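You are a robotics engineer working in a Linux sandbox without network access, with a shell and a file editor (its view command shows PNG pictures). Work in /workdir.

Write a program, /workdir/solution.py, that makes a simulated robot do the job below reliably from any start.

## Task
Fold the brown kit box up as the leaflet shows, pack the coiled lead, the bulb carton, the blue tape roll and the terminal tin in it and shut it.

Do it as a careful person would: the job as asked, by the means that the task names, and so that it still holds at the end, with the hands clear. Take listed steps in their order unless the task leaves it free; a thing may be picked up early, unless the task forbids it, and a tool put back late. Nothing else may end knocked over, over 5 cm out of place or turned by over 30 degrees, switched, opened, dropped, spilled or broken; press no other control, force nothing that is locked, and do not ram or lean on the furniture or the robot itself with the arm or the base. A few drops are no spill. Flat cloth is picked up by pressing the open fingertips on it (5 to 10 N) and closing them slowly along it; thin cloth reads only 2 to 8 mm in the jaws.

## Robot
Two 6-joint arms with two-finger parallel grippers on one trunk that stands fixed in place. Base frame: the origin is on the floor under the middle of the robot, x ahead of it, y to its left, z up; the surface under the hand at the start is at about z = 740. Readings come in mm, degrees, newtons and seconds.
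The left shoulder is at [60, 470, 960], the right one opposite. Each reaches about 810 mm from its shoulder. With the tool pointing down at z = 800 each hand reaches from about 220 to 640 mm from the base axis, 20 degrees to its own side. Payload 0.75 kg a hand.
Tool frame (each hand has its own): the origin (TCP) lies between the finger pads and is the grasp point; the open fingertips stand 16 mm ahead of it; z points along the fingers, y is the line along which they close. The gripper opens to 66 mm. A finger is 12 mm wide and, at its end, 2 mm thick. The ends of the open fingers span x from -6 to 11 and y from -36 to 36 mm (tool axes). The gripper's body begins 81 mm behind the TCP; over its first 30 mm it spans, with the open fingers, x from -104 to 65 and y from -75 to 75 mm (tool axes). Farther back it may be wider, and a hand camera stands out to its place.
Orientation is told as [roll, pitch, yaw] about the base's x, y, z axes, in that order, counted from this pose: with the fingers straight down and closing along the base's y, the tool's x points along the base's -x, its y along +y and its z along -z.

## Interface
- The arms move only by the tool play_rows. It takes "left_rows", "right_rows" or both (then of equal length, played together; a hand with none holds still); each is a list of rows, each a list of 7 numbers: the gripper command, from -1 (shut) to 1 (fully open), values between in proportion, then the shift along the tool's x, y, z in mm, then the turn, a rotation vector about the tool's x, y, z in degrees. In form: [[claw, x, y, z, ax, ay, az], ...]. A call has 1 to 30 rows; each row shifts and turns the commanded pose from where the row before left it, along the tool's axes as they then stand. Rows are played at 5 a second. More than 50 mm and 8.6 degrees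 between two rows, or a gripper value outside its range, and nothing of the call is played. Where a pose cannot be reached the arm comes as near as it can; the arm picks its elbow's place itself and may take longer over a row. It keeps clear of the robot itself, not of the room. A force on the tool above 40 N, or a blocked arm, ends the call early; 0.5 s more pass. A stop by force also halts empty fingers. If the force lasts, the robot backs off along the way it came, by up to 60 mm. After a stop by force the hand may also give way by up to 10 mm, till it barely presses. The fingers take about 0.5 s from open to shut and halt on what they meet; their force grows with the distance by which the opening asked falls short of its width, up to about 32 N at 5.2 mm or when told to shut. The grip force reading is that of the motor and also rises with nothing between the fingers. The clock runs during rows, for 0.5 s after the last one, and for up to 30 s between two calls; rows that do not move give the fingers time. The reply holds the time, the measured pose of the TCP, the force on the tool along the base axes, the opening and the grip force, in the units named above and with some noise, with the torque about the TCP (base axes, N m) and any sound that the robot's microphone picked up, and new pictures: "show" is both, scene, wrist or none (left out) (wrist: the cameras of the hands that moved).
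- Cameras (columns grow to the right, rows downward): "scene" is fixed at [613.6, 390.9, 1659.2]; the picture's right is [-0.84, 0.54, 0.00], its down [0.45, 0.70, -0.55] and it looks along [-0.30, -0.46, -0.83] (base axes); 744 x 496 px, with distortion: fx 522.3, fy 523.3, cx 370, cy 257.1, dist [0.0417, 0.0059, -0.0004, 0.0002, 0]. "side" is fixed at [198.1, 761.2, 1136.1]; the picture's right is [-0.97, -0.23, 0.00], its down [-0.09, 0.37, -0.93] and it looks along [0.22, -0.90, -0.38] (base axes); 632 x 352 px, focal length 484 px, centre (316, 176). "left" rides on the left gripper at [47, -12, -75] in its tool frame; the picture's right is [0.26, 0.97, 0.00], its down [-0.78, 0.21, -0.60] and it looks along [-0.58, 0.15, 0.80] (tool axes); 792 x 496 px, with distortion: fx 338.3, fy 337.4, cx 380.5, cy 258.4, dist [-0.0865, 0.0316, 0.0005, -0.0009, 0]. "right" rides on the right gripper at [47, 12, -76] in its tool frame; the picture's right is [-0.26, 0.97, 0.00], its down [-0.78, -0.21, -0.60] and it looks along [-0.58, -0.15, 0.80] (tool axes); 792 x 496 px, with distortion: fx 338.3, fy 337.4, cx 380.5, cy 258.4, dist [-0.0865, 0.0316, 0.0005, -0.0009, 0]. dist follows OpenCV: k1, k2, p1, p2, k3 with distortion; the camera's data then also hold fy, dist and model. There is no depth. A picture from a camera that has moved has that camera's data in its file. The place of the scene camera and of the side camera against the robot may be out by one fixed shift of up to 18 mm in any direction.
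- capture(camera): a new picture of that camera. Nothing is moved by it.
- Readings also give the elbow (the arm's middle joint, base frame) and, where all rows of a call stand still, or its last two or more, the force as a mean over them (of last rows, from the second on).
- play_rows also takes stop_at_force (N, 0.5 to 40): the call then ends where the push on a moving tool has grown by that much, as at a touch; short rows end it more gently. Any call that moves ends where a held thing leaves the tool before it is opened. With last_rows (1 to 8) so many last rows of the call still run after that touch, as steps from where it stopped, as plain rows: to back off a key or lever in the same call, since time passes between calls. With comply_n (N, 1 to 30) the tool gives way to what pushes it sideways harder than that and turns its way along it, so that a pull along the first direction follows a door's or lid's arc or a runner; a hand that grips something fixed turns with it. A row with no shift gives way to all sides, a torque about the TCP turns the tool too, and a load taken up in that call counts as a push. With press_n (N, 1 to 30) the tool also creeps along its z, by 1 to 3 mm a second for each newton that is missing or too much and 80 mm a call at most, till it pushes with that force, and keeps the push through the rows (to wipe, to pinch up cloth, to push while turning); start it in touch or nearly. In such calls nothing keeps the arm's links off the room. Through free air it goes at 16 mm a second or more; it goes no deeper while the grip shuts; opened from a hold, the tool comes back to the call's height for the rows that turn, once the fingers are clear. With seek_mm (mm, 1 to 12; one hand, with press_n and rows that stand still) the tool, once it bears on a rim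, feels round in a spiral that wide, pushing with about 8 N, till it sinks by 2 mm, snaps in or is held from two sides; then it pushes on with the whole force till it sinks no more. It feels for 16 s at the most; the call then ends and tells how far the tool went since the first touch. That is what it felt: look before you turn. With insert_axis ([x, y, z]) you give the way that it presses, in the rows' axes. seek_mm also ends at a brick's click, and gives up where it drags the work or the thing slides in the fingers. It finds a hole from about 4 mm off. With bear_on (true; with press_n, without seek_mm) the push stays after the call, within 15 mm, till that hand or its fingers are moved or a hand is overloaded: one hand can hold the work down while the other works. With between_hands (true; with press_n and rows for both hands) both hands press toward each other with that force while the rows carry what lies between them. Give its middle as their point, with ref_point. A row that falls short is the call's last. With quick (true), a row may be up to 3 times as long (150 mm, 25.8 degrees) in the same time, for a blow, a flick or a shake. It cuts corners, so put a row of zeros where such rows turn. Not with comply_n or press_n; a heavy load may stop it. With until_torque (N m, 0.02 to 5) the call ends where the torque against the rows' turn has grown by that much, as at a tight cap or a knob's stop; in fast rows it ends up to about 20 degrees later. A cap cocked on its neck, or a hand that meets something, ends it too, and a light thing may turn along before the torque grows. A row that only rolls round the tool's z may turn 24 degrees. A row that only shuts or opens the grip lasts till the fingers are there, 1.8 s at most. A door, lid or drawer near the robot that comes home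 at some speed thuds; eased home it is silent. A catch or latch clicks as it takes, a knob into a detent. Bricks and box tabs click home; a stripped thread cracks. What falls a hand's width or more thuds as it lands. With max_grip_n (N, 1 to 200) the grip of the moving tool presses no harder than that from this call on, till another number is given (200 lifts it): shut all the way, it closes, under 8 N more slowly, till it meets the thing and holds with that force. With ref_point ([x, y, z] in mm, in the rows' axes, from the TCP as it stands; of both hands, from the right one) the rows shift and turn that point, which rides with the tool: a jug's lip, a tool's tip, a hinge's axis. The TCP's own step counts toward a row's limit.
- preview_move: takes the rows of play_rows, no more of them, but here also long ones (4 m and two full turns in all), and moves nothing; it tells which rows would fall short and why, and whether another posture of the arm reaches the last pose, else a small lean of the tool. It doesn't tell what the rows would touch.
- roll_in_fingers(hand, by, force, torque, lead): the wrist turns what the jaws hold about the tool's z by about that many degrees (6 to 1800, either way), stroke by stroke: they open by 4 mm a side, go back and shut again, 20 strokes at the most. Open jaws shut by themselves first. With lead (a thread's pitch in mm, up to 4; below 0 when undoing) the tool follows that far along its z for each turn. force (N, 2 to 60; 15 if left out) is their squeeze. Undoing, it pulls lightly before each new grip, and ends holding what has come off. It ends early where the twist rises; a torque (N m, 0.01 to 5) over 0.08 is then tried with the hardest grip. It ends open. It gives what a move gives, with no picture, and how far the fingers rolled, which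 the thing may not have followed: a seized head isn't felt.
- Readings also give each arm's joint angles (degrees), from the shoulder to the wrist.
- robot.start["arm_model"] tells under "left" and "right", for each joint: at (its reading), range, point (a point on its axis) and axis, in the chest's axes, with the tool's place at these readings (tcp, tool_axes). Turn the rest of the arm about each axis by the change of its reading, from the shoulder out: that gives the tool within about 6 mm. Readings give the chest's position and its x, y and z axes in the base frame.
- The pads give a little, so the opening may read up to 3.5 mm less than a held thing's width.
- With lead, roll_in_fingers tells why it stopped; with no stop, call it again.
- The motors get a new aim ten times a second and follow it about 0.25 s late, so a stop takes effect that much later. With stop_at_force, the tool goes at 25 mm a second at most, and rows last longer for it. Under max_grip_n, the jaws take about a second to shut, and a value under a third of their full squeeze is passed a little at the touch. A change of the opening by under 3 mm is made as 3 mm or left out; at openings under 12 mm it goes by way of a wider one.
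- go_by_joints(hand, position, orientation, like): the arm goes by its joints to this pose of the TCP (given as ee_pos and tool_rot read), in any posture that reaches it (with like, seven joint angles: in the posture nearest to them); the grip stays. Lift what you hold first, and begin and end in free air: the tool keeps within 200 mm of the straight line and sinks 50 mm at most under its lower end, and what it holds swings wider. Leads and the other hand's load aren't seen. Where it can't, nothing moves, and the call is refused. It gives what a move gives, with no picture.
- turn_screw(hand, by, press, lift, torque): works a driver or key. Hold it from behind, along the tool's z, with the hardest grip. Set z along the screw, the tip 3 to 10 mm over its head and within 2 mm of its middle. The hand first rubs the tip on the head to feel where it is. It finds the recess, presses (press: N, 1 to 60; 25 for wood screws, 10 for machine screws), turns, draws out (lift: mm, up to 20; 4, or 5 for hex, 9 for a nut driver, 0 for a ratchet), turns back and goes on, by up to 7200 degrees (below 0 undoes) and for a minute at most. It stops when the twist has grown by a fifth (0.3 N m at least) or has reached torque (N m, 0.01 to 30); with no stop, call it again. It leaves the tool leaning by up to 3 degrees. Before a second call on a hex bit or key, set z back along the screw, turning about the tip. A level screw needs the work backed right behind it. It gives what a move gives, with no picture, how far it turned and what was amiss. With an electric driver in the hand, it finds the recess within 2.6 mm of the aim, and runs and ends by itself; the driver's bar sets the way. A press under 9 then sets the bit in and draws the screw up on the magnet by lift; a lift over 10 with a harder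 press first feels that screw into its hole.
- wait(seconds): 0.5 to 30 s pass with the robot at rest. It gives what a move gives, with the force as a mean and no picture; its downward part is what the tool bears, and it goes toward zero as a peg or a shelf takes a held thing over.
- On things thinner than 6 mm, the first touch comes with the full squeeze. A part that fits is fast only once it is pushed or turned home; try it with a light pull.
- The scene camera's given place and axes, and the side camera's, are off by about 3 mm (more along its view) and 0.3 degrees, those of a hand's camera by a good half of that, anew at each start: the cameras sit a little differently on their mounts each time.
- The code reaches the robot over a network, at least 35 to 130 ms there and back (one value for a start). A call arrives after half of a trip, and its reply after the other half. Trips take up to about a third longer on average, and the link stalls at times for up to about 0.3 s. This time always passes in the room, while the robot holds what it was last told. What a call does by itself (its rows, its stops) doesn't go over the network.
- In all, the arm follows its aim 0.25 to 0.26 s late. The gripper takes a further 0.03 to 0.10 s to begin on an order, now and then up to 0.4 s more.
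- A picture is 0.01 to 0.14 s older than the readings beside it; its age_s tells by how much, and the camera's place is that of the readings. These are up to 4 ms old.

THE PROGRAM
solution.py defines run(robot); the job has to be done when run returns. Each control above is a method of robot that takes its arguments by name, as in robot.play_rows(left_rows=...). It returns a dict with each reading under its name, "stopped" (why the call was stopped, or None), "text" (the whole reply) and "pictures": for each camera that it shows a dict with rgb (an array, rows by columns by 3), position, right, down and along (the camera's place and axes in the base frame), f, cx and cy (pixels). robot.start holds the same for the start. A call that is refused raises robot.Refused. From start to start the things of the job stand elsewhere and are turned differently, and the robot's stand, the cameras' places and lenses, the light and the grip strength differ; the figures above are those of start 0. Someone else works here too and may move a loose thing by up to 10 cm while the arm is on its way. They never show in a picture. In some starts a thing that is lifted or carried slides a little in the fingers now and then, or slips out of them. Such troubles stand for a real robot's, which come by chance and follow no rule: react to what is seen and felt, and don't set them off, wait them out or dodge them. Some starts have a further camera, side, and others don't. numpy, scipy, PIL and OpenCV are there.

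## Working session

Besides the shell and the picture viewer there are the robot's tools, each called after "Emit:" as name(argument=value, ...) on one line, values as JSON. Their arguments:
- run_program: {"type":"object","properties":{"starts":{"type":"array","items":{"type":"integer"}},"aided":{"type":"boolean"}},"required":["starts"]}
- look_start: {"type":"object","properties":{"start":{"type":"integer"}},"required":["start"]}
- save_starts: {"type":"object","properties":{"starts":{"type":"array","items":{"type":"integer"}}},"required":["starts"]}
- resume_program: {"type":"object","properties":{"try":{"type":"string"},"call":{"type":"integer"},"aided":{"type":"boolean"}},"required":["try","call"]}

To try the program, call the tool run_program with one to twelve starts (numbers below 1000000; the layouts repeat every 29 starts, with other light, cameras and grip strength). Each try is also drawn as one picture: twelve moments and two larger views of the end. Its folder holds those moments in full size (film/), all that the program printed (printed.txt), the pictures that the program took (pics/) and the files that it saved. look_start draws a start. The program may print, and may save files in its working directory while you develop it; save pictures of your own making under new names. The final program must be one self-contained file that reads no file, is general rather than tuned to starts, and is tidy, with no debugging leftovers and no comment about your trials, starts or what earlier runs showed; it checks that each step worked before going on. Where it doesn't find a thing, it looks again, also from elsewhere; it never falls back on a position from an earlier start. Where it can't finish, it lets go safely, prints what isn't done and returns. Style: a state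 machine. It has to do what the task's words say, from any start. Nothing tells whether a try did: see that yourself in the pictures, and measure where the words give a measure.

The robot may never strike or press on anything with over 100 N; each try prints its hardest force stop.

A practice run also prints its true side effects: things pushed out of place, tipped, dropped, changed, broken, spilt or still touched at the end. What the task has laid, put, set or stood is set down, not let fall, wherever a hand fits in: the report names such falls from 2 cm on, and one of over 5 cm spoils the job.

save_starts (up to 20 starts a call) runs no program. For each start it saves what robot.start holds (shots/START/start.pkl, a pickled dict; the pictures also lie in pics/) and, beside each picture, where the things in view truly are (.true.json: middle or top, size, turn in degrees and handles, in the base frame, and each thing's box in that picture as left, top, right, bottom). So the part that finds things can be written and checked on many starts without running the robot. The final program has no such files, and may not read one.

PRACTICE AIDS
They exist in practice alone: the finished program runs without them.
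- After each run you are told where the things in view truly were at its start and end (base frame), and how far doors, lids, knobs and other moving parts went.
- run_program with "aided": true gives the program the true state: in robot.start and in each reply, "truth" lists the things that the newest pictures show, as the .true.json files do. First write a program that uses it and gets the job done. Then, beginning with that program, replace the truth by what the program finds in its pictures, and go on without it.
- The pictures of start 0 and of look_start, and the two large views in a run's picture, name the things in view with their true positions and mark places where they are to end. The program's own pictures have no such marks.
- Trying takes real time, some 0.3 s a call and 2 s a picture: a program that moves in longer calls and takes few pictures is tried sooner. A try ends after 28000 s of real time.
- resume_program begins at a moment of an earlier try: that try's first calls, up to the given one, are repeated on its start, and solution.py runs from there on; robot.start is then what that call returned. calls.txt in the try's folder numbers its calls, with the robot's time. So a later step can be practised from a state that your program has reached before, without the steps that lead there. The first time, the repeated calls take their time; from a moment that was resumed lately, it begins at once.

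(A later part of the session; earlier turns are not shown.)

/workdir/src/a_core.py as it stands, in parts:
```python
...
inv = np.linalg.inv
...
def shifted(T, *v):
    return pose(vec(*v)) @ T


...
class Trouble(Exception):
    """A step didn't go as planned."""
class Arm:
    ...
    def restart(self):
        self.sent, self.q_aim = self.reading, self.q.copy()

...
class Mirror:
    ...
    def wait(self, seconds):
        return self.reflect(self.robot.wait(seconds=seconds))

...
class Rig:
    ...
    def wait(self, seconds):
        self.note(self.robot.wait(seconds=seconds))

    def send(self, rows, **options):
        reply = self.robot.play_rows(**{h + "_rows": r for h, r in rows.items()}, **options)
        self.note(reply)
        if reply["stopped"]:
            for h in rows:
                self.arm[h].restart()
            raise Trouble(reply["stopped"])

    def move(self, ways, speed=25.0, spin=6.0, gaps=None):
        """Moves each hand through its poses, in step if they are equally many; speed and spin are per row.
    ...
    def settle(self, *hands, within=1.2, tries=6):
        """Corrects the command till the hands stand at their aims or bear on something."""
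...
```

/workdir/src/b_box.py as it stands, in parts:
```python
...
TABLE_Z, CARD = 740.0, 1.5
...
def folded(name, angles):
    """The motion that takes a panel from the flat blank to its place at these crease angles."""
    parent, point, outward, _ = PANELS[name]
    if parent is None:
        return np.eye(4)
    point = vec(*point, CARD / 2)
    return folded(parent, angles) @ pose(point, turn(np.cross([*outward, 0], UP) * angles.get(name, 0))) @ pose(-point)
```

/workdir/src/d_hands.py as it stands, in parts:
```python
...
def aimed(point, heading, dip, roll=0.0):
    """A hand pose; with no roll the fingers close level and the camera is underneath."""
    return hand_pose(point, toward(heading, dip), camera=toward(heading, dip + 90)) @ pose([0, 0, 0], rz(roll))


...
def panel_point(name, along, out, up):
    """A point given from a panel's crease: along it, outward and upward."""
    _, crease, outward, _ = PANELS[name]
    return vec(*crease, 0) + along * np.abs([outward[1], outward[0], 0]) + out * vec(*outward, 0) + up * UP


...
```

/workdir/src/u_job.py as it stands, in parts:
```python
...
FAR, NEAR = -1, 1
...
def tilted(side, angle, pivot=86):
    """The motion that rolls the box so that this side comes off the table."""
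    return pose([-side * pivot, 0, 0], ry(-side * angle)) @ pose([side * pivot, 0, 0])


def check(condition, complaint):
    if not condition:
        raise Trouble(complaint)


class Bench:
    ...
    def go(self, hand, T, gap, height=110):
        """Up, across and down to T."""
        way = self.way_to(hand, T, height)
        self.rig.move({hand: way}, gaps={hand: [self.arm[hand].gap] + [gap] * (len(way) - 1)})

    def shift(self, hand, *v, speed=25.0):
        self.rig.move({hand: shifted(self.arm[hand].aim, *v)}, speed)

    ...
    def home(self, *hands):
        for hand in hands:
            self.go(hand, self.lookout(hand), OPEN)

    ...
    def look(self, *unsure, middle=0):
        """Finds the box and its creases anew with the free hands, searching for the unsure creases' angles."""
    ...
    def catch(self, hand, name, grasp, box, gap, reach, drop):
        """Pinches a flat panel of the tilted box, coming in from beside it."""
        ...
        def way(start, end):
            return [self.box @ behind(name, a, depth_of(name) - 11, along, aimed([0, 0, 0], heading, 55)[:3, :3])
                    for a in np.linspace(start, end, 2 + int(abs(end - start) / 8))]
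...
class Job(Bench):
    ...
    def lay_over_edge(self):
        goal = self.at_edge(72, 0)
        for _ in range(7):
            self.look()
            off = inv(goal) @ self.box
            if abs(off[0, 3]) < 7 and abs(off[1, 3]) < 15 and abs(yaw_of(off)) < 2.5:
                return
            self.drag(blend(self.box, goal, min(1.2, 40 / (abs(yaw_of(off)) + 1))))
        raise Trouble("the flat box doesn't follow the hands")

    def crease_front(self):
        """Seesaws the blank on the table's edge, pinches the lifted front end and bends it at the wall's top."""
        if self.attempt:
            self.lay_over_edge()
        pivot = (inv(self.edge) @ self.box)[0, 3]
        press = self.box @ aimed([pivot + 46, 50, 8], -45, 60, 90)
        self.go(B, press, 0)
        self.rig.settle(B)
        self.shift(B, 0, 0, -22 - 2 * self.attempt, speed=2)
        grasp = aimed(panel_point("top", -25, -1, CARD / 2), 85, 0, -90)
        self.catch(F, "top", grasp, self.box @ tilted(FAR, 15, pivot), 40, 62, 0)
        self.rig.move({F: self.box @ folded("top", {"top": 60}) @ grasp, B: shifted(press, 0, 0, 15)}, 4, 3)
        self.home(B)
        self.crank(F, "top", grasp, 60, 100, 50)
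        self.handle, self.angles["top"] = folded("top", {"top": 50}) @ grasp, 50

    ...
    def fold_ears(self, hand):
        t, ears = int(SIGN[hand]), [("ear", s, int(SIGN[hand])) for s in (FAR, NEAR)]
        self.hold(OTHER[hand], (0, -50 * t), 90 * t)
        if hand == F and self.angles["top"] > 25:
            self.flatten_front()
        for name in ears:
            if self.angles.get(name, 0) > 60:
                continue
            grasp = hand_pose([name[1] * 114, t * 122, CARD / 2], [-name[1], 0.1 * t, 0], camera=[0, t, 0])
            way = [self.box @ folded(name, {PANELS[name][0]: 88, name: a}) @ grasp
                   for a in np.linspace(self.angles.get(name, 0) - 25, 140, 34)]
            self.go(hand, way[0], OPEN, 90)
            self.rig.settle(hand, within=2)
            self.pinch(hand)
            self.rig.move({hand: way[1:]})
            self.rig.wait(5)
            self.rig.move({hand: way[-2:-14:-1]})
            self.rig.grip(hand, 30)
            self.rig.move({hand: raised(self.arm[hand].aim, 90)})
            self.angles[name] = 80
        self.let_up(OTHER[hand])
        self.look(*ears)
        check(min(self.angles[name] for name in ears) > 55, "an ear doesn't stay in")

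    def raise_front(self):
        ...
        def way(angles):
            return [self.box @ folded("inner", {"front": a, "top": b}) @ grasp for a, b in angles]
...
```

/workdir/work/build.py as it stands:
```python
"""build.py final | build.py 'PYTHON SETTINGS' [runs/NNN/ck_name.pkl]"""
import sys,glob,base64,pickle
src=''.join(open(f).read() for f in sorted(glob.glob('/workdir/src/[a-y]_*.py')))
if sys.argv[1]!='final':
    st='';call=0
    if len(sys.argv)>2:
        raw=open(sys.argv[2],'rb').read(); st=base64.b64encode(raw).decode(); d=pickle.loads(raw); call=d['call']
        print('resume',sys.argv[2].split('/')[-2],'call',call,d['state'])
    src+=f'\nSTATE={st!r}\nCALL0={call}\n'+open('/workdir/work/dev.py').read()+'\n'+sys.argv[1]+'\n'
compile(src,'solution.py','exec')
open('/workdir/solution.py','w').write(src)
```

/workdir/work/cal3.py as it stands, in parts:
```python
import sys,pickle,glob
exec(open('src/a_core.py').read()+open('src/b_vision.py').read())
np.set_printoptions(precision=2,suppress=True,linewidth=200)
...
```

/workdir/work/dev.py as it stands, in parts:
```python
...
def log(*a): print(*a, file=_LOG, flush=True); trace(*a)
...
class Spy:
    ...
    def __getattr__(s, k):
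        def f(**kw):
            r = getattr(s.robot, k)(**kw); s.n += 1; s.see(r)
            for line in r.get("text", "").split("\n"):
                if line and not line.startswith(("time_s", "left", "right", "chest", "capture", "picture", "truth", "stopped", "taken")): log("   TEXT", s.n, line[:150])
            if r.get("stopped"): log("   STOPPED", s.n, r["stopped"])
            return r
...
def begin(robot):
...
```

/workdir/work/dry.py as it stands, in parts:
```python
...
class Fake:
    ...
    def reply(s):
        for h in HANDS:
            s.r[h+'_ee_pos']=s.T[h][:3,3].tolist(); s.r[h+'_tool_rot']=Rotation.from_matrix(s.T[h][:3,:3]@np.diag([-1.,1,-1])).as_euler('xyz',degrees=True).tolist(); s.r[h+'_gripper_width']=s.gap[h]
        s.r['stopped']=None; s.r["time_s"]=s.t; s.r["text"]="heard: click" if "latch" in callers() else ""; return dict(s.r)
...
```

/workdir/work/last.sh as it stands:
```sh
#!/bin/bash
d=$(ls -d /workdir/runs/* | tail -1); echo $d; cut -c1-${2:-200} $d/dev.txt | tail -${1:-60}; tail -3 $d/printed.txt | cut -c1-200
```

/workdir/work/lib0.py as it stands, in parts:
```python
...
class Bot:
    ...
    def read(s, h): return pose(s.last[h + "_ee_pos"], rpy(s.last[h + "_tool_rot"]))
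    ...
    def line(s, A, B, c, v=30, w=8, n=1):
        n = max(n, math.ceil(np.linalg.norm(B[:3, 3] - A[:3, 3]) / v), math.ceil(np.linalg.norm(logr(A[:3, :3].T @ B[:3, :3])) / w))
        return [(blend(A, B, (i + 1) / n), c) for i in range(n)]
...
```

```bash
cd /workdir; work/last.sh 60; grep -n "crease_front\|true" runs/046_start5/trace.txt | tail -52 | cut -c1-170
```

```text
/workdir/runs/046_start5
[00 @0 0s] find the flat box
[01 @4 9s] calibrate the arms
   cal 6 [-0.7 -2.2  0.4] [-0.5 -0.   0.1  0.7  0.3  1. ] [ 0.5 -0.1  0.3 -0.3 -1.3 -1. ]
[02 @27 76s] survey the table
[03 @35 100s] make room
   item bulb carton [526.4 296.8] true [526. 295.] -> [469.5 340.3] true [470. 339.]
   item coiled lead [277.3 240.7] true [277. 240.] -> [351.5 410.8] true [354. 411.]
   item blue tape roll [603.  186.3] true [604. 184.] -> [599.2 371.1] true [600. 370.]
[04 @97 190s] lay the blank over the table's edge
   look 102: moved [-0.  -0.1  0. ] err [-0.7 -2.3  0.4] ['335/0.016'] | 
   look 121: moved [-21.7  -6.8   3. ] err [-1.3 -2.3  0.5] ['288/0.011'] | 
   look 135: moved [-2.8 -0.1  1.7] err [-1.3 -1.5  0.5] ['277/0.010'] | 
[05 @135 259s] get hold of the blank
[06 @176 300s] raise the far side
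   look 179: moved [ 1.  37.7 -2.9] err [-1.2 -0.9  0.5] ['101/0.014'] | inner=39
   look 182: moved [ 2.8  8.1 -0.3] err [-1.3 -1.4  0.1] ['100/0.012'] | inner=40
   look 185: moved [ 3.7 -0.2 -0.4] err [-1.3 -0.7  0.9] ['93/0.012'] | inner=40
   TROUBLE 200 a pinch missed the card ['<lambda>', 'raise_panel', 'catch', 'pinch']
43:   item bulb carton [526.4 296.8] true [526. 295.] -> [469.5 340.3] true [470. 339.]
64:   item coiled lead [277.3 240.7] true [277. 240.] -> [351.5 410.8] true [354. 411.]
83:   item blue tape roll [603.  186.3] true [604. 184.] -> [599.2 371.1] true [600. 370.]
121:  136 crease_front.go._send | B [119.3  49.   74.1] m[-1.1 -1.  66.1] w0.0
122:      true [ 1.3  1.5 -0.5] tilt 0 
123:  138 crease_front.settle._send | B [120.3  52.7  60.6] m[-0.   2.7 52.6] w0.0
124:      true [ 1.3  1.5 -0.5] tilt 0 
125:  140 crease_front.settle._send | B [116.9  49.2  51.7] m[-3.5 -0.8 43.7] w0.0
126:      true [ 1.3  1.5 -0.5] tilt 0 
127:  142 crease_front.settle._send | B [114.   47.8  42.9] m[-6.4 -2.2 34.9] w0.0
128:      true [ 1.3  1.5 -0.5] tilt 0 
129:  144 crease_front.settle._send | B [111.8  45.8  32.7] m[-8.6 -4.2 24.7] w0.0
130:      true [ 1.3  1.5 -0.5] tilt 0 
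131:  146 crease_front.settle._send | B [115.4  44.5  24.8] m[-4.9 -5.5 16.8] w0.0
132:      true [ 1.3  1.5 -0.5] tilt 0 
133:  148 crease_front.settle._send | B [118.1  46.5  15.7] m[-2.2 -3.5  7.7] w0.0
134:      true [ 1.3  1.5 -0.5] tilt 0 
135:  150 crease_front.shift._send | B [117.   47.4  -2.4] m[-3.3 -2.6 11.6] w0.0
136:      true [ 2.3  1.5 -0.5] tilt 6 
137:  152 crease_front.catch.go._send | F [ -24.2 -198.2   27.5] m[-2.6  1.2  1.6] w40.5
138:      true [ 2.3  1.5 -0.5] tilt 8 
139:  154 crease_front.catch.settle._send | F [ -21.5 -197.8   25.9] m[ 0.1  1.6 -0. ] w40.5
140:      true [ 2.3  1.5 -0.5] tilt 8 
141:  156 crease_front.catch._send | F [ -28.5 -139.5   24.5] m[-7.  -2.1 -1.5] w40.5
142:      true [ 1.  30.5 -0.5] tilt 8 Sn=-3
143:  158 crease_front.catch.settle._send | F [ -22.9 -136.8   22.9] m[-1.3  0.7 -3.1] w40.5
144:      true [ 2.1 33.5 -0.5] tilt 8 Sn=-3
145:  160 crease_front.catch.settle._send | F [ -19.4 -136.3   24.6] m[ 2.1  1.1 -1.4] w40.5
146:      true [ 3.1 34.4 -0.5] tilt 9 Sn=-3
147:  162 crease_front.catch.settle._send | F [ -18.4 -135.9   26.2] m[3.2 1.5 0.3] w40.5
148:      true [ 4.1 34.4 -0.5] tilt 9 
149:  164 crease_front.catch.settle._send | F [ -19.2 -135.5   27.6] m[2.3 1.9 1.6] w40.5
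150:      true [ 3.2 35.4 -0.5] tilt 10 
151:  166 crease_front.catch.settle._send | F [ -22.2 -137.7   27.4] m[-0.6 -0.3  1.5] w40.5
152:      true [ 3.2 35.4 -0.5] tilt 9 
153:  168 crease_front.catch.pinch.grip._send | F [ -24.3 -136.8   27.9] m[-2.8  0.6  2. ] w2.8
154:      true [ 1.2 35.5 -0.5] tilt 7 Sn=-6 top=12 inner=15
155:  170 crease_front._send | F [ -33.8 -129.4   16.2] m[-8.8  8.4 16.3] w7.5 | B [122.7  50.1  36.9] m[ 2.3  0.1 13.9] w0.0
156:      true [ 3.3 40.4 -3.5] tilt 0 inner=35
157:  173 crease_front.home.go._send | B [ 34.4 143.9 246.9] m[  0.5 -11.   46.9] w65.5
158:      true [ 3.3 40.4 -3.5] tilt 0 inner=35
159:  175 crease_front.crank._send | F [ -35.3 -126.3   17.5] m[-10.3  11.3  17.6] w3.5
160:      true [ 3.3 40.4 -3.5] tilt 0 inner=40
```

```bash
cd /workdir; sed -n 96,122p runs/046_start5/trace.txt | cut -c1-170; ls runs/046_start5; sed -n 130,138p runs/046_start5/calls.txt | cut -c1-400
```

```text
  110 lay_over_edge.drag.settle._send | B [ -0.6 170.   12.7] m[-0.6  0.  -0.8] w0.0
  111 lay_over_edge.drag._send | F [  -3.3 -148.9    4.1] m[-3.3  1.1  2.6] w0.0 | B [ -2.4 168.9   1.3] m[-2.4 -1.1 -0.2] w0.0
  112 lay_over_edge.drag.bear._send | F [  -2.5 -149.6    1.8] m[-2.5  0.4  0.3] w0.0
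  113 lay_over_edge.drag.bear._send | B [ -2.7 168.6   1.1] m[-2.7 -1.4 -0.4] w0.0
  114 lay_over_edge.drag._send | F [ 113.1 -141.4    1.7] m[-6.1 -5.7  0.2] w0.0 | B [105.8 187.    1. ] m[-6.8  2.7 -0.5] w0.0
  115 lay_over_edge.drag.bear._send | F [ 114.7 -141.1    1.7] m[-4.5 -5.4  0.2] w0.0
  116 lay_over_edge.drag.bear._send | B [111.  185.    1.8] m[-1.6  0.8  0.3] w0.0
  117 lay_over_edge.drag._send | F [ 118.6 -137.6   30.3] m[-0.7 -1.9 -1.2] w0.0 | B [111.2 184.3  31.9] m[-1.4  0.1  0.4] w0.0
  118 lay_over_edge.look.views_from.go._send | F [  26.6 -154.6  198. ] m[-1.9  0.3 -2. ] w66.0
  120 lay_over_edge.look.views_from.go._send | B [ 29.9 157.1 200.2] m[-1.6  2.1  0.2] w65.5
   look 121: moved [-21.7  -6.8   3. ] err [-1.3 -2.3  0.5] ['288/0.011'] | 
  122 lay_over_edge.drag.go._send | F [  -3.  -151.    13.3] m[-3.  -1.  -0.2] w0.0
  123 lay_over_edge.drag.go._send | B [ -2.  167.7  16.1] m[-2.  -2.3  2.6] w0.0
  124 lay_over_edge.drag.settle._send | F [  -0.3 -150.6   12.1] m[-0.3 -0.6 -1.4] w0.0 | B [ -0.3 169.6  12.9] m[-0.3 -0.4 -0.6] w0.0
  125 lay_over_edge.drag._send | F [  -0.7 -149.2    2.2] m[-0.7  0.8  0.7] w0.0 | B [ -0.2 171.    1.5] m[-0.2  1.  -0. ] w0.0
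  126 lay_over_edge.drag.bear._send | F [  -0.8 -149.2    1.9] m[-0.8  0.8  0.4] w0.0
  127 lay_over_edge.drag.bear._send | B [ -0.2 171.1   1. ] m[-0.2  1.1 -0.5] w0.0
  128 lay_over_edge.drag._send | F [  -4.5 -144.     1.1] m[ 2.3 -0.  -0.4] w0.0 | B [ 14.1 179.1   1.5] m[-0.1  3.8 -0. ] w0.0
  129 lay_over_edge.drag.bear._send | F [  -5.7 -143.3    1.6] m[1.1 0.7 0.1] w0.0
  130 lay_over_edge.drag.bear._send | B [ 16.6 178.1   1.2] m[ 2.3  2.8 -0.3] w0.0
  131 lay_over_edge.drag._send | F [  -7.4 -142.4   31.4] m[-0.5  1.6 -0.1] w0.0 | B [ 15.5 176.6  31.2] m[ 1.2  1.3 -0.3] w0.0
  132 lay_over_edge.look.views_from.go._send | F [  32.  -153.6  198.7] m[ 1.2  1.4 -1.3] w66.0
  134 lay_over_edge.look.views_from.go._send | B [ 27.4 157.2 202.2] m[-1.9  2.2  2.2] w66.0
   look 135: moved [-2.8 -0.1  1.7] err [-1.3 -1.5  0.5] ['277/0.010'] | 
[05 @135 259s] get hold of the blank
  136 crease_front.go._send | B [119.3  49.   74.1] m[-1.1 -1.  66.1] w0.0
      true [ 1.3  1.5 -0.5] tilt 0 
calls.txt
ck_00.pkl
ck_01.pkl
ck_02.pkl
ck_03.pkl
ck_04.pkl
ck_05.pkl
ck_06.pkl
dev.txt
film
film.png
pics
printed.txt
solution.py
trace.txt
v
130 251.6 s play_rows
131 253.0 s play_rows
132 255.8 s play_rows
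133 255.9 s capture
134 258.8 s play_rows
135 258.9 s capture
136 262.3 s play_rows
137 262.4 s capture
138 263.3 s play_rows
```

```bash
cd /workdir; python3 - <<'E'
def sub(f,a,b):
    s=open(f).read(); assert s.count(a)==1,(f,a,s.count(a)); open(f,'w').write(s.replace(a,b))
sub('work/dev.py','not line.startswith(("time_s", "left", "right", "chest", "capture", "picture", "truth", "stopped", "taken"))','not line.startswith(("time_s", "left_", "right_", "chest", "capture", "picture", "truth", "stopped", "taken"))')
E
cat > /tmp/x.py <<'E'
def run(robot):
    job, state = begin(robot)
    for lever, h, dip in ((46, -45, 60), (40,-45,60), (36, -45, 60), (30, -45, 60)):
        T = job.box @ aimed([74 + lever, 50, 8], h, dip, 90)
        r = {}
        def send(rows, _s=job.rig.robot.play_rows, **o):
            rep = job.rig.robot.robot.preview_move(**{k + "_rows": v for k, v in rows.items()}); log(lever, rep["text"][:600])
        keep = dict(job.arm[B].__dict__); job.rig.send = send
        job.go(B, T, 0); job.arm[B].__dict__.update(keep); del job.rig.send
    job.go(B, job.box @ aimed([120, 50, 8], -45, 60, 90), 0)
    log(job.rig.robot.wait(seconds=0.5)["text"])
E
python3 work/build.py "$(cat /tmp/x.py)" runs/046_start5/ck_05.pkl
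```

```text
resume 046_start5 call 135 get hold of the blank
```

Emit:
resume_program(try="046_start5", call=135, aided=true)

```text
start 5: the program ran to its end; ended at 263 s after 6 calls; force stops 0; side effects: none; picture: runs/047_start5/film.png
truly, at the start (base frame, mm): brown kit box middle [413.0, 9.0, 741.0], turned 179.0 degrees; coiled lead middle [277.0, 240.0, 750.0], turned 178.0 degrees; brown kit box inside top [413.0, 8.0, 742.0], turned 179.0 degrees; bulb carton middle [526.0, 295.0, 754.0], turned -119.0 degrees; blue tape roll middle [604.0, 184.0, 749.0], turned 116.0 degrees; terminal tin middle [328.0, -432.0, 750.0], turned 172.0 degrees; brown kit box right back ear middle [299.0, -101.0, 741.0], turned to 0.0 degrees (shut 90.0, open 0.0); brown kit box back wall middle [411.0, -103.0, 741.0], turned to -0.0 degrees (shut 90.0, open 0.0); brown kit box inner wall middle [416.0, 179.0, 741.0], turned to -0.0 degrees (shut 90.0, open 0.0); brown kit box right side middle [300.0, 11.0, 741.0], turned to -0.0 degrees (shut 90.0, open 0.0); brown kit box right lid wing middle [306.0, -212.0, 741.0], turned to 0.0 degrees (shut 90.0, open 0.0); brown kit box wall top middle [415.0, 150.0, 741.0], turned to -0.0 degrees (shut 90.0, open 0.0); brown kit box lid middle [409.0, -210.0, 741.0], turned to 0.0 degrees (shut 90.0, open 0.0); brown kit box front wall middle [415.0, 121.0, 741.0], turned to -0.0 degrees (shut 90.0, open 0.0); brown kit box left front ear middle [527.0, 119.0, 741.0], turned to -0.0 degrees (shut 90.0, open 0.0); brown kit box left back ear middle [524.0, -104.0, 741.0], turned to 0.0 degrees (shut 90.0, open 0.0)
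truly, at the end (base frame, mm): brown kit box middle [318.0, -2.0, 741.0], turned -179.0 degrees; coiled lead middle [354.0, 411.0, 750.0], turned -147.0 degrees; brown kit box inside top [318.0, -4.0, 743.0], turned -179.0 degrees; bulb carton middle [470.0, 339.0, 754.0], turned -117.0 degrees; blue tape roll middle [600.0, 370.0, 749.0], turned 133.0 degrees; terminal tin middle [328.0, -432.0, 750.0], turned 172.0 degrees; brown kit box right side middle [205.0, -5.0, 741.0], turned to 0.0 degrees (shut 90.0, open 0.0); brown kit box right back ear middle [208.0, -116.0, 741.0], turned to 0.0 degrees (shut 90.0, open 0.0); brown kit box back wall middle [320.0, -114.0, 741.0], turned to -0.0 degrees (shut 90.0, open 0.0); brown kit box right front ear middle [203.0, 107.0, 741.0], turned to 0.0 degrees (shut 90.0, open 0.0); brown kit box right lid wing middle [220.0, -228.0, 741.0], turned to 0.1 degrees (shut 90.0, open 0.0); brown kit box front wall middle [316.0, 110.0, 741.0], turned to 0.0 degrees (shut 90.0, open 0.0); brown kit box lid middle [322.0, -222.0, 741.0], turned to 0.0 degrees (shut 90.0, open 0.0); brown kit box wall top middle [315.0, 139.0, 741.0], turned to -0.1 degrees (shut 90.0, open 0.0); brown kit box inner wall middle [315.0, 167.0, 741.0], turned to 0.1 degrees (shut 90.0, open 0.0); brown kit box left side middle [431.0, 0.0, 741.0], turned to 0.1 degrees (shut 90.0, open 0.0)
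truly, parts that move: brown kit box right back ear turns from 90 (shut) to 0 (open) degrees: 0 at the start, 0 to 0 on the way, 0 at the end; brown kit box back wall turns from 90 (shut) to 0 (open) degrees: -0 at the start, -0 to -0 on the way, -0 at the end; brown kit box inner wall turns from 90 (shut) to 0 (open) degrees: -0 at the start, -0 to 0.4 on the way, 0.1 at the end; brown kit box right side turns from 90 (shut) to 0 (open) degrees: -0 at the start, -0 to -0 on the way, 0 at the end; brown kit box right lid wing turns from 90 (shut) to 0 (open) degrees: 0 at the start, 0 to 0.1 on the way, 0.1 at the end; brown kit box wall top turns from 90 (shut) to 0 (open) degrees: -0 at the start, -0.3 to -0 on the way, -0.1 at the end; brown kit box lid turns from 90 (shut) to 0 (open) degrees: 0 at the start, 0 to 0.1 on the way, 0 at the end; brown kit box front wall turns from 90 (shut) to 0 (open) degrees: -0 at the start, -0 to -0 on the way, 0 at the end
```

```bash
cd /workdir; work/last.sh 40 700
```

```text
/workdir/runs/047_start5
46 right hand would fall short: row 11, 12, 13, 14 (row 11: the arm would meet the robot's body; short by 4.0 mm and 0.0 degrees; no clear posture reaches the last pose from here; it does with the tool turned by [1.0, 14.0, 5.0] degrees about the base axes)
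40 every row is in reach
36 every row is in reach
30 every row is in reach
   TEXT 136 right hand out of reach, approached as far as the arm can: row 11 (row 11: the arm would meet the robot's body; short by 4.0 mm and 0.0 degrees)
   TEXT 136 right joints allow a turn about the tool's z of: [190.0, -160.0]
time_s: 263.3
left_ee_pos: [286.5, 148.3, 958.2]
left_tool_rot: [0.8, -0.3, -79.6]
left_contact_force: [1.7, -1.4, -3.4]
left_mean force: [1.21, -1.38, -3.47]
left_moment: [-0.18, -0.04, 0.04]
left_gripper_width: 66.0
left_finger_force: 0.1
left_joint angles: [55.1, 8.9, 0.0, 98.4, -0.6, 72.1, -24.4]
left_elbow: [120.0, 384.0, 1246.9]
right_ee_pos: [211.3, -57.6, 829.4]
right_tool_rot: [30.4, 1.2, 45.6]
right_contact_force: [-0.1, 1.2, 3.3]
right_mean force: [0.71, 0.73, 2.92]
right_moment: [-0.08, 0.12, 0.13]
right_gripper_width: 0.0
right_finger_force: 19.0
right_joint angles: [56.7, 26.7, 0.0, 105.0, 40.2, 50.7, -15.3]
right_elbow: [163.0, -312.9, 1200.9]
chest position: [-0.1, 0.2, 960.1]
chest axes: [[1.0, 0.0, 0.0], [0.0, 1.0, 0.0], [0.0, 0.0, 1.0]]
```

```bash
cd /workdir; cat > work/ed.py <<'E'
import os
os.chdir('/workdir')
A,Bx,C,D,U,DEV=('src/a_core.py','src/b_box.py','src/c_vision.py','src/d_hands.py','src/u_job.py','work/dev.py')
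def sub(f,a,b):
    s=open(f).read(); assert s.count(a)==1,(f,a,s.count(a)); open(f,'w').write(s.replace(a,b))
def between(f,a,b,new):
    s=open(f).read(); assert s.count(a)==1,(f,a,s.count(a)); i=s.index(a); j=s.index(b,i); open(f,'w').write(s[:i]+new+s[j:])
E
python3 - <<'E'
exec(open('/workdir/work/ed.py').read())
between(U,'''        pivot = (inv(self.edge) @ self.box)[0, 3]''','''        self.home(B)''','''        pivot, lever = (inv(self.edge) @ self.box)[0, 3], min(36, self.edge[0, 3] - 212)
        press = self.box @ aimed([pivot + lever, 50, 8], -45, 60, 90)
        self.go(B, press, 0)
        self.rig.settle(B)
        self.shift(B, 0, 0, -4 - 0.36 * lever - 2 * self.attempt, speed=2)
        self.rig.settle(B, tries=2)
        grasp = aimed(panel_point("top", -25, -1, CARD / 2), 85, 0, -90)
        self.catch(F, "top", grasp, self.box @ tilted(FAR, 18, pivot), 54, 62, 0)
        self.rig.move({F: self.box @ folded("top", {"top": 60}) @ grasp, B: shifted(press, 0, 0, 15)}, 4, 3)
''')
sub(A,'''        if reply["stopped"]:
            for h in rows:
                self.arm[h].restart()
            raise Trouble(reply["stopped"])''','''        if reply["stopped"] or "out of reach" in reply["text"]:
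            for h in rows:
                self.arm[h].restart()
            raise Trouble(reply["stopped"] or "a hand fell short")''')
sub(DEV,'"stopped", "taken"))','"stopped", "taken", "right joints", "left joints"))')
E
python3 work/build.py 'HALT=True; SNAP={"pinch"}' runs/046_start5/ck_05.pkl
```

```text
resume 046_start5 call 135 get hold of the blank
```

Emit:
resume_program(try="046_start5", call=135, aided=true)

```text
start 5: the program ran to its end; ended at 601 s after 159 calls; force stops 0; side effects: none; picture: runs/048_start5/film.png
truly, at the start (base frame, mm): brown kit box middle [413.0, 9.0, 741.0], turned 179.0 degrees; coiled lead middle [277.0, 240.0, 750.0], turned 178.0 degrees; brown kit box inside top [413.0, 8.0, 742.0], turned 179.0 degrees; bulb carton middle [526.0, 295.0, 754.0], turned -119.0 degrees; blue tape roll middle [604.0, 184.0, 749.0], turned 116.0 degrees; terminal tin middle [328.0, -432.0, 750.0], turned 172.0 degrees; brown kit box right back ear middle [299.0, -101.0, 741.0], turned to 0.0 degrees (shut 90.0, open 0.0); brown kit box back wall middle [411.0, -103.0, 741.0], turned to -0.0 degrees (shut 90.0, open 0.0); brown kit box inner wall middle [416.0, 179.0, 741.0], turned to -0.0 degrees (shut 90.0, open 0.0); brown kit box right side middle [300.0, 11.0, 741.0], turned to -0.0 degrees (shut 90.0, open 0.0); brown kit box right lid wing middle [306.0, -212.0, 741.0], turned to 0.0 degrees (shut 90.0, open 0.0); brown kit box wall top middle [415.0, 150.0, 741.0], turned to -0.0 degrees (shut 90.0, open 0.0); brown kit box lid middle [409.0, -210.0, 741.0], turned to 0.0 degrees (shut 90.0, open 0.0); brown kit box front wall middle [415.0, 121.0, 741.0], turned to -0.0 degrees (shut 90.0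, open 0.0); brown kit box left front ear middle [527.0, 119.0, 741.0], turned to -0.0 degrees (shut 90.0, open 0.0); brown kit box left back ear middle [524.0, -104.0, 741.0], turned to 0.0 degrees (shut 90.0, open 0.0)
truly, at the end (base frame, mm): brown kit box middle [394.0, 3.0, 741.0], turned 177.0 degrees; coiled lead middle [354.0, 411.0, 750.0], turned -147.0 degrees; brown kit box inside top [394.0, 2.0, 743.0], turned 177.0 degrees; bulb carton middle [470.0, 339.0, 754.0], turned -117.0 degrees; blue tape roll middle [600.0, 370.0, 749.0], turned 133.0 degrees; terminal tin middle [328.0, -432.0, 750.0], turned 172.0 degrees; brown kit box right front ear middle [339.0, 94.0, 768.0], turned to 80.3 degrees (shut 90.0, open 0.0); brown kit box right back ear middle [331.0, -81.0, 768.0], turned to 80.3 degrees (shut 90.0, open 0.0); brown kit box inner wall middle [401.0, 172.0, 751.0], turned to -1.4 degrees (shut 90.0, open 0.0); brown kit box left back ear middle [449.0, -87.0, 769.0], turned to 80.1 degrees (shut 90.0, open 0.0); brown kit box wall top middle [400.0, 144.0, 743.0], turned to 17.6 degrees (shut 90.0, open 0.0); brown kit box left front ear middle [456.0, 89.0, 769.0], turned to 79.7 degrees (shut 90.0, open 0.0); brown kit box back wall middle [389.0, -108.0, 741.0], turned to -0.0 degrees (shut 90.0, open 0.0); brown kit box front wall middle [399.0, 115.0, 742.0], turned to 0.8 degrees (shut 90.0, open 0.0); brown kit box lid middle [384.0, -216.0, 741.0], turned to 0.0 degrees (shut 90.0, open 0.0); brown kit box right lid wing middle [281.0, -215.0, 741.0], turned to 0.1 degrees (shut 90.0, open 0.0)
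truly, parts that move: brown kit box right back ear turns from 90 (shut) to 0 (open) degrees: 0 at the start, -27.7 to 139.9 on the way, 80.3 at the end; brown kit box back wall turns from 90 (shut) to 0 (open) degrees: -0 at the start, -0.5 to 4.7 on the way, -0 at the end; brown kit box inner wall turns from 90 (shut) to 0 (open) degrees: -0 at the start, -3.8 to 3.8 on the way, -1.4 at the end; brown kit box right side turns from 90 (shut) to 0 (open) degrees: -0 at the start, -10.2 to 147.8 on the way, 88.1 at the end; brown kit box right lid wing turns from 90 (shut) to 0 (open) degrees: 0 at the start, 0 to 0.1 on the way, 0.1 at the end; brown kit box wall top turns from 90 (shut) to 0 (open) degrees: -0 at the start, -0.1 to 58.2 on the way, 17.6 at the end; brown kit box lid turns from 90 (shut) to 0 (open) degrees: 0 at the start, -0.1 to 0.1 on the way, 0 at the end; brown kit box front wall turns from 90 (shut) to 0 (open) degrees: -0 at the start, -2.2 to 3.8 on the way, 0.8 at the end
```

```bash
cd /workdir; work/last.sh 70
```

```text
/workdir/runs/048_start5
[05 @135 259s] get hold of the blank
[06 @151 292s] raise the far side
   look 154: moved [-4.  -1.1 -0.8] err [-1.  -1.7  0.6] ['118/0.010'] | top=49
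   look 168: moved [-2.8  1.1  0.3] err [-0.9 -1.6 -0.1] ['116/0.009'] | Sf=47 top=49
[07 @168 323s] raise the near side
   look 171: moved [10.2  1.6 -0.8] err [-0.8 -2.4  0.2] ['136/0.011'] | Sf=47 top=49
   look 174: moved [ 1.1  0.8 -0.3] err [-0.8 -3.2  0.7] ['138/0.011'] | Sf=47 top=49
   look 188: moved [-6.  -2.1  0.5] err [-1.9 -3.2  0.1] ['138/0.008'] | Sf=47 Sn=46 top=48
[08 @188 358s] stand the sides up
   look 191: moved [-0.4 -1.   0.3] err [-1.4 -2.   0.3] ['138/0.008'] | Sf=47 Sn=46 top=49
   look 197: moved [-0.2  0.   0. ] err [-1.6 -2.   0.3] Sf~49 Sn~46 ['317/0.012'] | Sf=47? Sn=46? top=46
   look 226: moved [-6.1 -3.4 -2.2] err [-1.6 -2.5  0.1] Sf~95 Sn~87 ['217/0.034'] | Sf=94 Sn=87 EfF=-34 EnF=-13 EfB=-36 EnB=-13 top=45
[09 @226 443s] fold the front ears in
   look 265: moved [-3.5 -2.5 -0.2] err [-1.1 -1.9  0.8] EfF~90 EnF~65 ['288/0.021'] | Sf=88 Sn=88 EfF=80 EnF=80 EfB=-36 EnB=-13 top=17
[10 @265 530s] fold the back ears in
   look 294: moved [-4.5  0.9 -0.1] err [-0.5 -2.8  0.7] EfB~85 EnB~25 ['358/0.012'] | Sf=87 Sn=88 EfF=80 EnF=80 EfB=80 EnB=80 top=18
   TROUBLE 294 an ear doesn't stay in ['<lambda>', 'fold_ears']
```

```bash
cd /workdir; python3 - <<'E'
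exec(open('/workdir/work/ed.py').read())
sub(U,'''            self.rig.wait(5)
            self.rig.move({hand: way[-2:-14:-1]})
''','''            self.rig.wait(5)
            self.rig.move({hand: way[-2:-14:-1]})
            check(self.arm[hand].width > 0.6, "an ear slipped")
''')
sub(U,'''        self.look(*ears)
        check(min(self.angles[name] for name in ears) > 55, "an ear doesn't stay in")
''','''        self.look()
''')
E
python3 work/build.py 'HALT=True' runs/048_start5/ck_10.pkl
```

```text
resume 048_start5 call 265 fold the back ears in
```

Emit:
resume_program(try="048_start5", call=265, aided=true)

```text
start 5: the program ran to its end; ended at 934 s after 191 calls; force stops 0; side effects: none; picture: runs/049_start5/film.png
truly, at the start (base frame, mm): brown kit box middle [413.0, 9.0, 741.0], turned 179.0 degrees; coiled lead middle [277.0, 240.0, 750.0], turned 178.0 degrees; brown kit box inside top [413.0, 8.0, 742.0], turned 179.0 degrees; bulb carton middle [526.0, 295.0, 754.0], turned -119.0 degrees; blue tape roll middle [604.0, 184.0, 749.0], turned 116.0 degrees; terminal tin middle [328.0, -432.0, 750.0], turned 172.0 degrees; brown kit box right back ear middle [299.0, -101.0, 741.0], turned to 0.0 degrees (shut 90.0, open 0.0); brown kit box back wall middle [411.0, -103.0, 741.0], turned to -0.0 degrees (shut 90.0, open 0.0); brown kit box inner wall middle [416.0, 179.0, 741.0], turned to -0.0 degrees (shut 90.0, open 0.0); brown kit box right side middle [300.0, 11.0, 741.0], turned to -0.0 degrees (shut 90.0, open 0.0); brown kit box right lid wing middle [306.0, -212.0, 741.0], turned to 0.0 degrees (shut 90.0, open 0.0); brown kit box wall top middle [415.0, 150.0, 741.0], turned to -0.0 degrees (shut 90.0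, open 0.0); brown kit box lid middle [409.0, -210.0, 741.0], turned to 0.0 degrees (shut 90.0, open 0.0); brown kit box front wall middle [415.0, 121.0, 741.0], turned to -0.0 degrees (shut 90.0, open 0.0); brown kit box left front ear middle [527.0, 119.0, 741.0], turned to -0.0 degrees (shut 90.0, open 0.0); brown kit box left back ear middle [524.0, -104.0, 741.0], turned to 0.0 degrees (shut 90.0, open 0.0)
truly, at the end (base frame, mm): brown kit box middle [379.0, 1.0, 741.0], turned 180.0 degrees; coiled lead middle [451.0, 408.0, 750.0], turned -146.0 degrees; brown kit box inside top [379.0, -1.0, 742.0], turned 180.0 degrees; bulb carton middle [470.0, 339.0, 754.0], turned -117.0 degrees; blue tape roll middle [600.0, 370.0, 749.0], turned 133.0 degrees; terminal tin middle [328.0, -432.0, 750.0], turned 172.0 degrees; brown kit box lid flap middle [377.0, -315.0, 757.0], turned to 46.6 degrees (shut 90.0, open 0.0); brown kit box right lid wing middle [296.0, -222.0, 762.0], turned to 91.2 degrees (shut 90.0, open 0.0); brown kit box lid middle [378.0, -219.0, 741.0], turned to -0.0 degrees (shut 90.0, open 0.0); brown kit box left lid wing middle [460.0, -223.0, 762.0], turned to 90.5 degrees (shut 90.0, open 0.0); folded blue t-shirt middle [473.0, 688.0, 769.0], turned -89.0 degrees; folded blue t-shirt middle [480.0, 691.0, 749.0], turned -91.0 degrees; brown kit box back wall middle [378.0, -111.0, 741.0], turned to 0.0 degrees (shut 90.0, open 0.0); brown kit box right back ear middle [320.0, -86.0, 768.0], turned to 80.5 degrees (shut 90.0, open 0.0); brown kit box left back ear middle [436.0, -87.0, 767.0], turned to 80.0 degrees (shut 90.0, open 0.0); brown kit box wall top middle [380.0, 84.0, 794.0], turned to 84.4 degrees (shut 90.0, open 0.0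)
truly, parts that move: brown kit box right back ear turns from 90 (shut) to 0 (open) degrees: 0 at the start, -27.7 to 140.3 on the way, 80.5 at the end; brown kit box back wall turns from 90 (shut) to 0 (open) degrees: -0 at the start, -0.5 to 4.7 on the way, 0 at the end; brown kit box inner wall turns from 90 (shut) to 0 (open) degrees: -0 at the start, -3.8 to 107.4 on the way, 94.8 at the end; brown kit box right side turns from 90 (shut) to 0 (open) degrees: -0 at the start, -10.2 to 147.8 on the way, 89.2 at the end; brown kit box right lid wing turns from 90 (shut) to 0 (open) degrees: 0 at the start, 0 to 152.9 on the way, 91.2 at the end; brown kit box wall top turns from 90 (shut) to 0 (open) degrees: -0 at the start, -0.1 to 98.3 on the way, 84.4 at the end; brown kit box lid turns from 90 (shut) to 0 (open) degrees: 0 at the start, -1.3 to 1 on the way, -0 at the end; brown kit box front wall turns from 90 (shut) to 0 (open) degrees: -0 at the start, -2.2 to 90.5 on the way, 89.5 at the end
```

```bash
cd /workdir; work/last.sh 70
```

```text
/workdir/runs/049_start5
[10 @265 530s] fold the back ears in
   look 292: moved [-5.   1.7 -0.3] err [-1.1 -2.   0.5] ['352/0.011'] | Sf=87 Sn=88 EfF=80 EnF=80 EfB=80 EnB=81 top=18
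[11 @292 599s] roll the front wall in
   TEXT 324 heard: click, click
[12 @326 668s] latch the front wall
   look 333: moved [-2.1 -1.2 -0.2] err [-1.2 -2.1  0.3] ['322/0.013'] | Sf=90 Sn=89 EfF=90 EnF=90 EfB=80 EnB=81 front=90 top=83 inner=96
[13 @333 686s] raise the far wing
   look 342: moved [-1.5  2.6 -0. ] err [-0.9 -1.   0.3] ['164/0.008'] | Sf=90 Sn=89 EfF=90 EnF=90 EfB=80 EnB=81 front=90 top=84 inner=96
   look 354: moved [-1.  -2.3 -0.1] err [ 0.1 -0.2  0.2] ['159/0.010'] | Sf=90 Sn=89 EfF=90 EnF=90 EfB=80 EnB=81 front=90 top=84 inner=96 Wf=47?
[14 @354 729s] raise the near wing
   look 357: moved [ 3.5  1.4 -0.7] err [-0.4 -1.6  0.3] ['199/0.012'] | Sf=90 Sn=89 EfF=90 EnF=90 EfB=80 EnB=81 front=90 top=84 inner=96 Wf=47?
   look 371: moved [-3.  -3.4  0.8] err [-0.5 -2.   0.2] ['218/0.010'] | Sf=90 Sn=89 EfF=90 EnF=90 EfB=80 EnB=81 front=90 top=84 inner=96 Wf=47? Wn=47?
[15 @371 764s] raise the flap
   look 374: moved [-1.3 -0.4 -0.1] err [-0.2 -1.5  0.9] ['216/0.010'] | Sf=90 Sn=89 EfF=90 EnF=90 EfB=80 EnB=81 front=90 top=84 inner=96 Wf=47? Wn=47?
   look 386: moved [ 0.3  1.3 -0. ] err [-0.9 -1.1 -0.1] ['198/0.010'] | Sf=90 Sn=89 EfF=90 EnF=90 EfB=80 EnB=81 front=90 top=84 inner=96 flap=47? Wf=47? Wn=47?
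[16 @386 798s] stand the wings up
   look 389: moved [-0.4  0.2  0.1] err [-0.4 -1.8  0.1] ['196/0.011'] | Sf=90 Sn=89 EfF=90 EnF=90 EfB=80 EnB=81 front=90 top=84 inner=96 flap=47? Wf=47? Wn=47?
   look 395: moved [ 0.  -0.3 -0. ] err [-0.4 -2.   0. ] Wf~48 Wn~48 ['432/0.012'] | Sf=90? Sn=89 EfF=90 EnF=90 EfB=80? EnB=81? front=90 top=84 inner=95 flap=47 Wf=47 Wn=47
   look 423: moved [-2.   4.1 -0.6] err [-0.4 -1.9  0.5] Wf~91 Wn~92 ['442/0.014'] | Sf=90? Sn=89 EfF=90 EnF=90 EfB=80? EnB=81 front=90 top=84 inner=95 flap=47 Wf=90 Wn=91
[17 @423 883s] bring the box between the hands
   look 435: moved [-2.3 -3.  -0.1] err [-1.3 -2.  -0.1] ['159/0.010'] | Sf=90 Sn=89 EfF=90 EnF=90 EfB=80 EnB=80 front=90 top=85 inner=96 flap=47? Wf=90? Wn=91?
   look 441: moved [0.5 0.6 0. ] err [-0.9 -1.4 -0. ] ['379/0.013'] | Sf=90? Sn=89? EfF=90 EnF=90 EfB=80? EnB=80 front=90 top=84 inner=95 flap=47 Wf=90 Wn=91
[18 @441 910s] pack the coiled lead
   TROUBLE 456 the coiled lead has been moved ['<lambda>', 'pack', '_carry']
```

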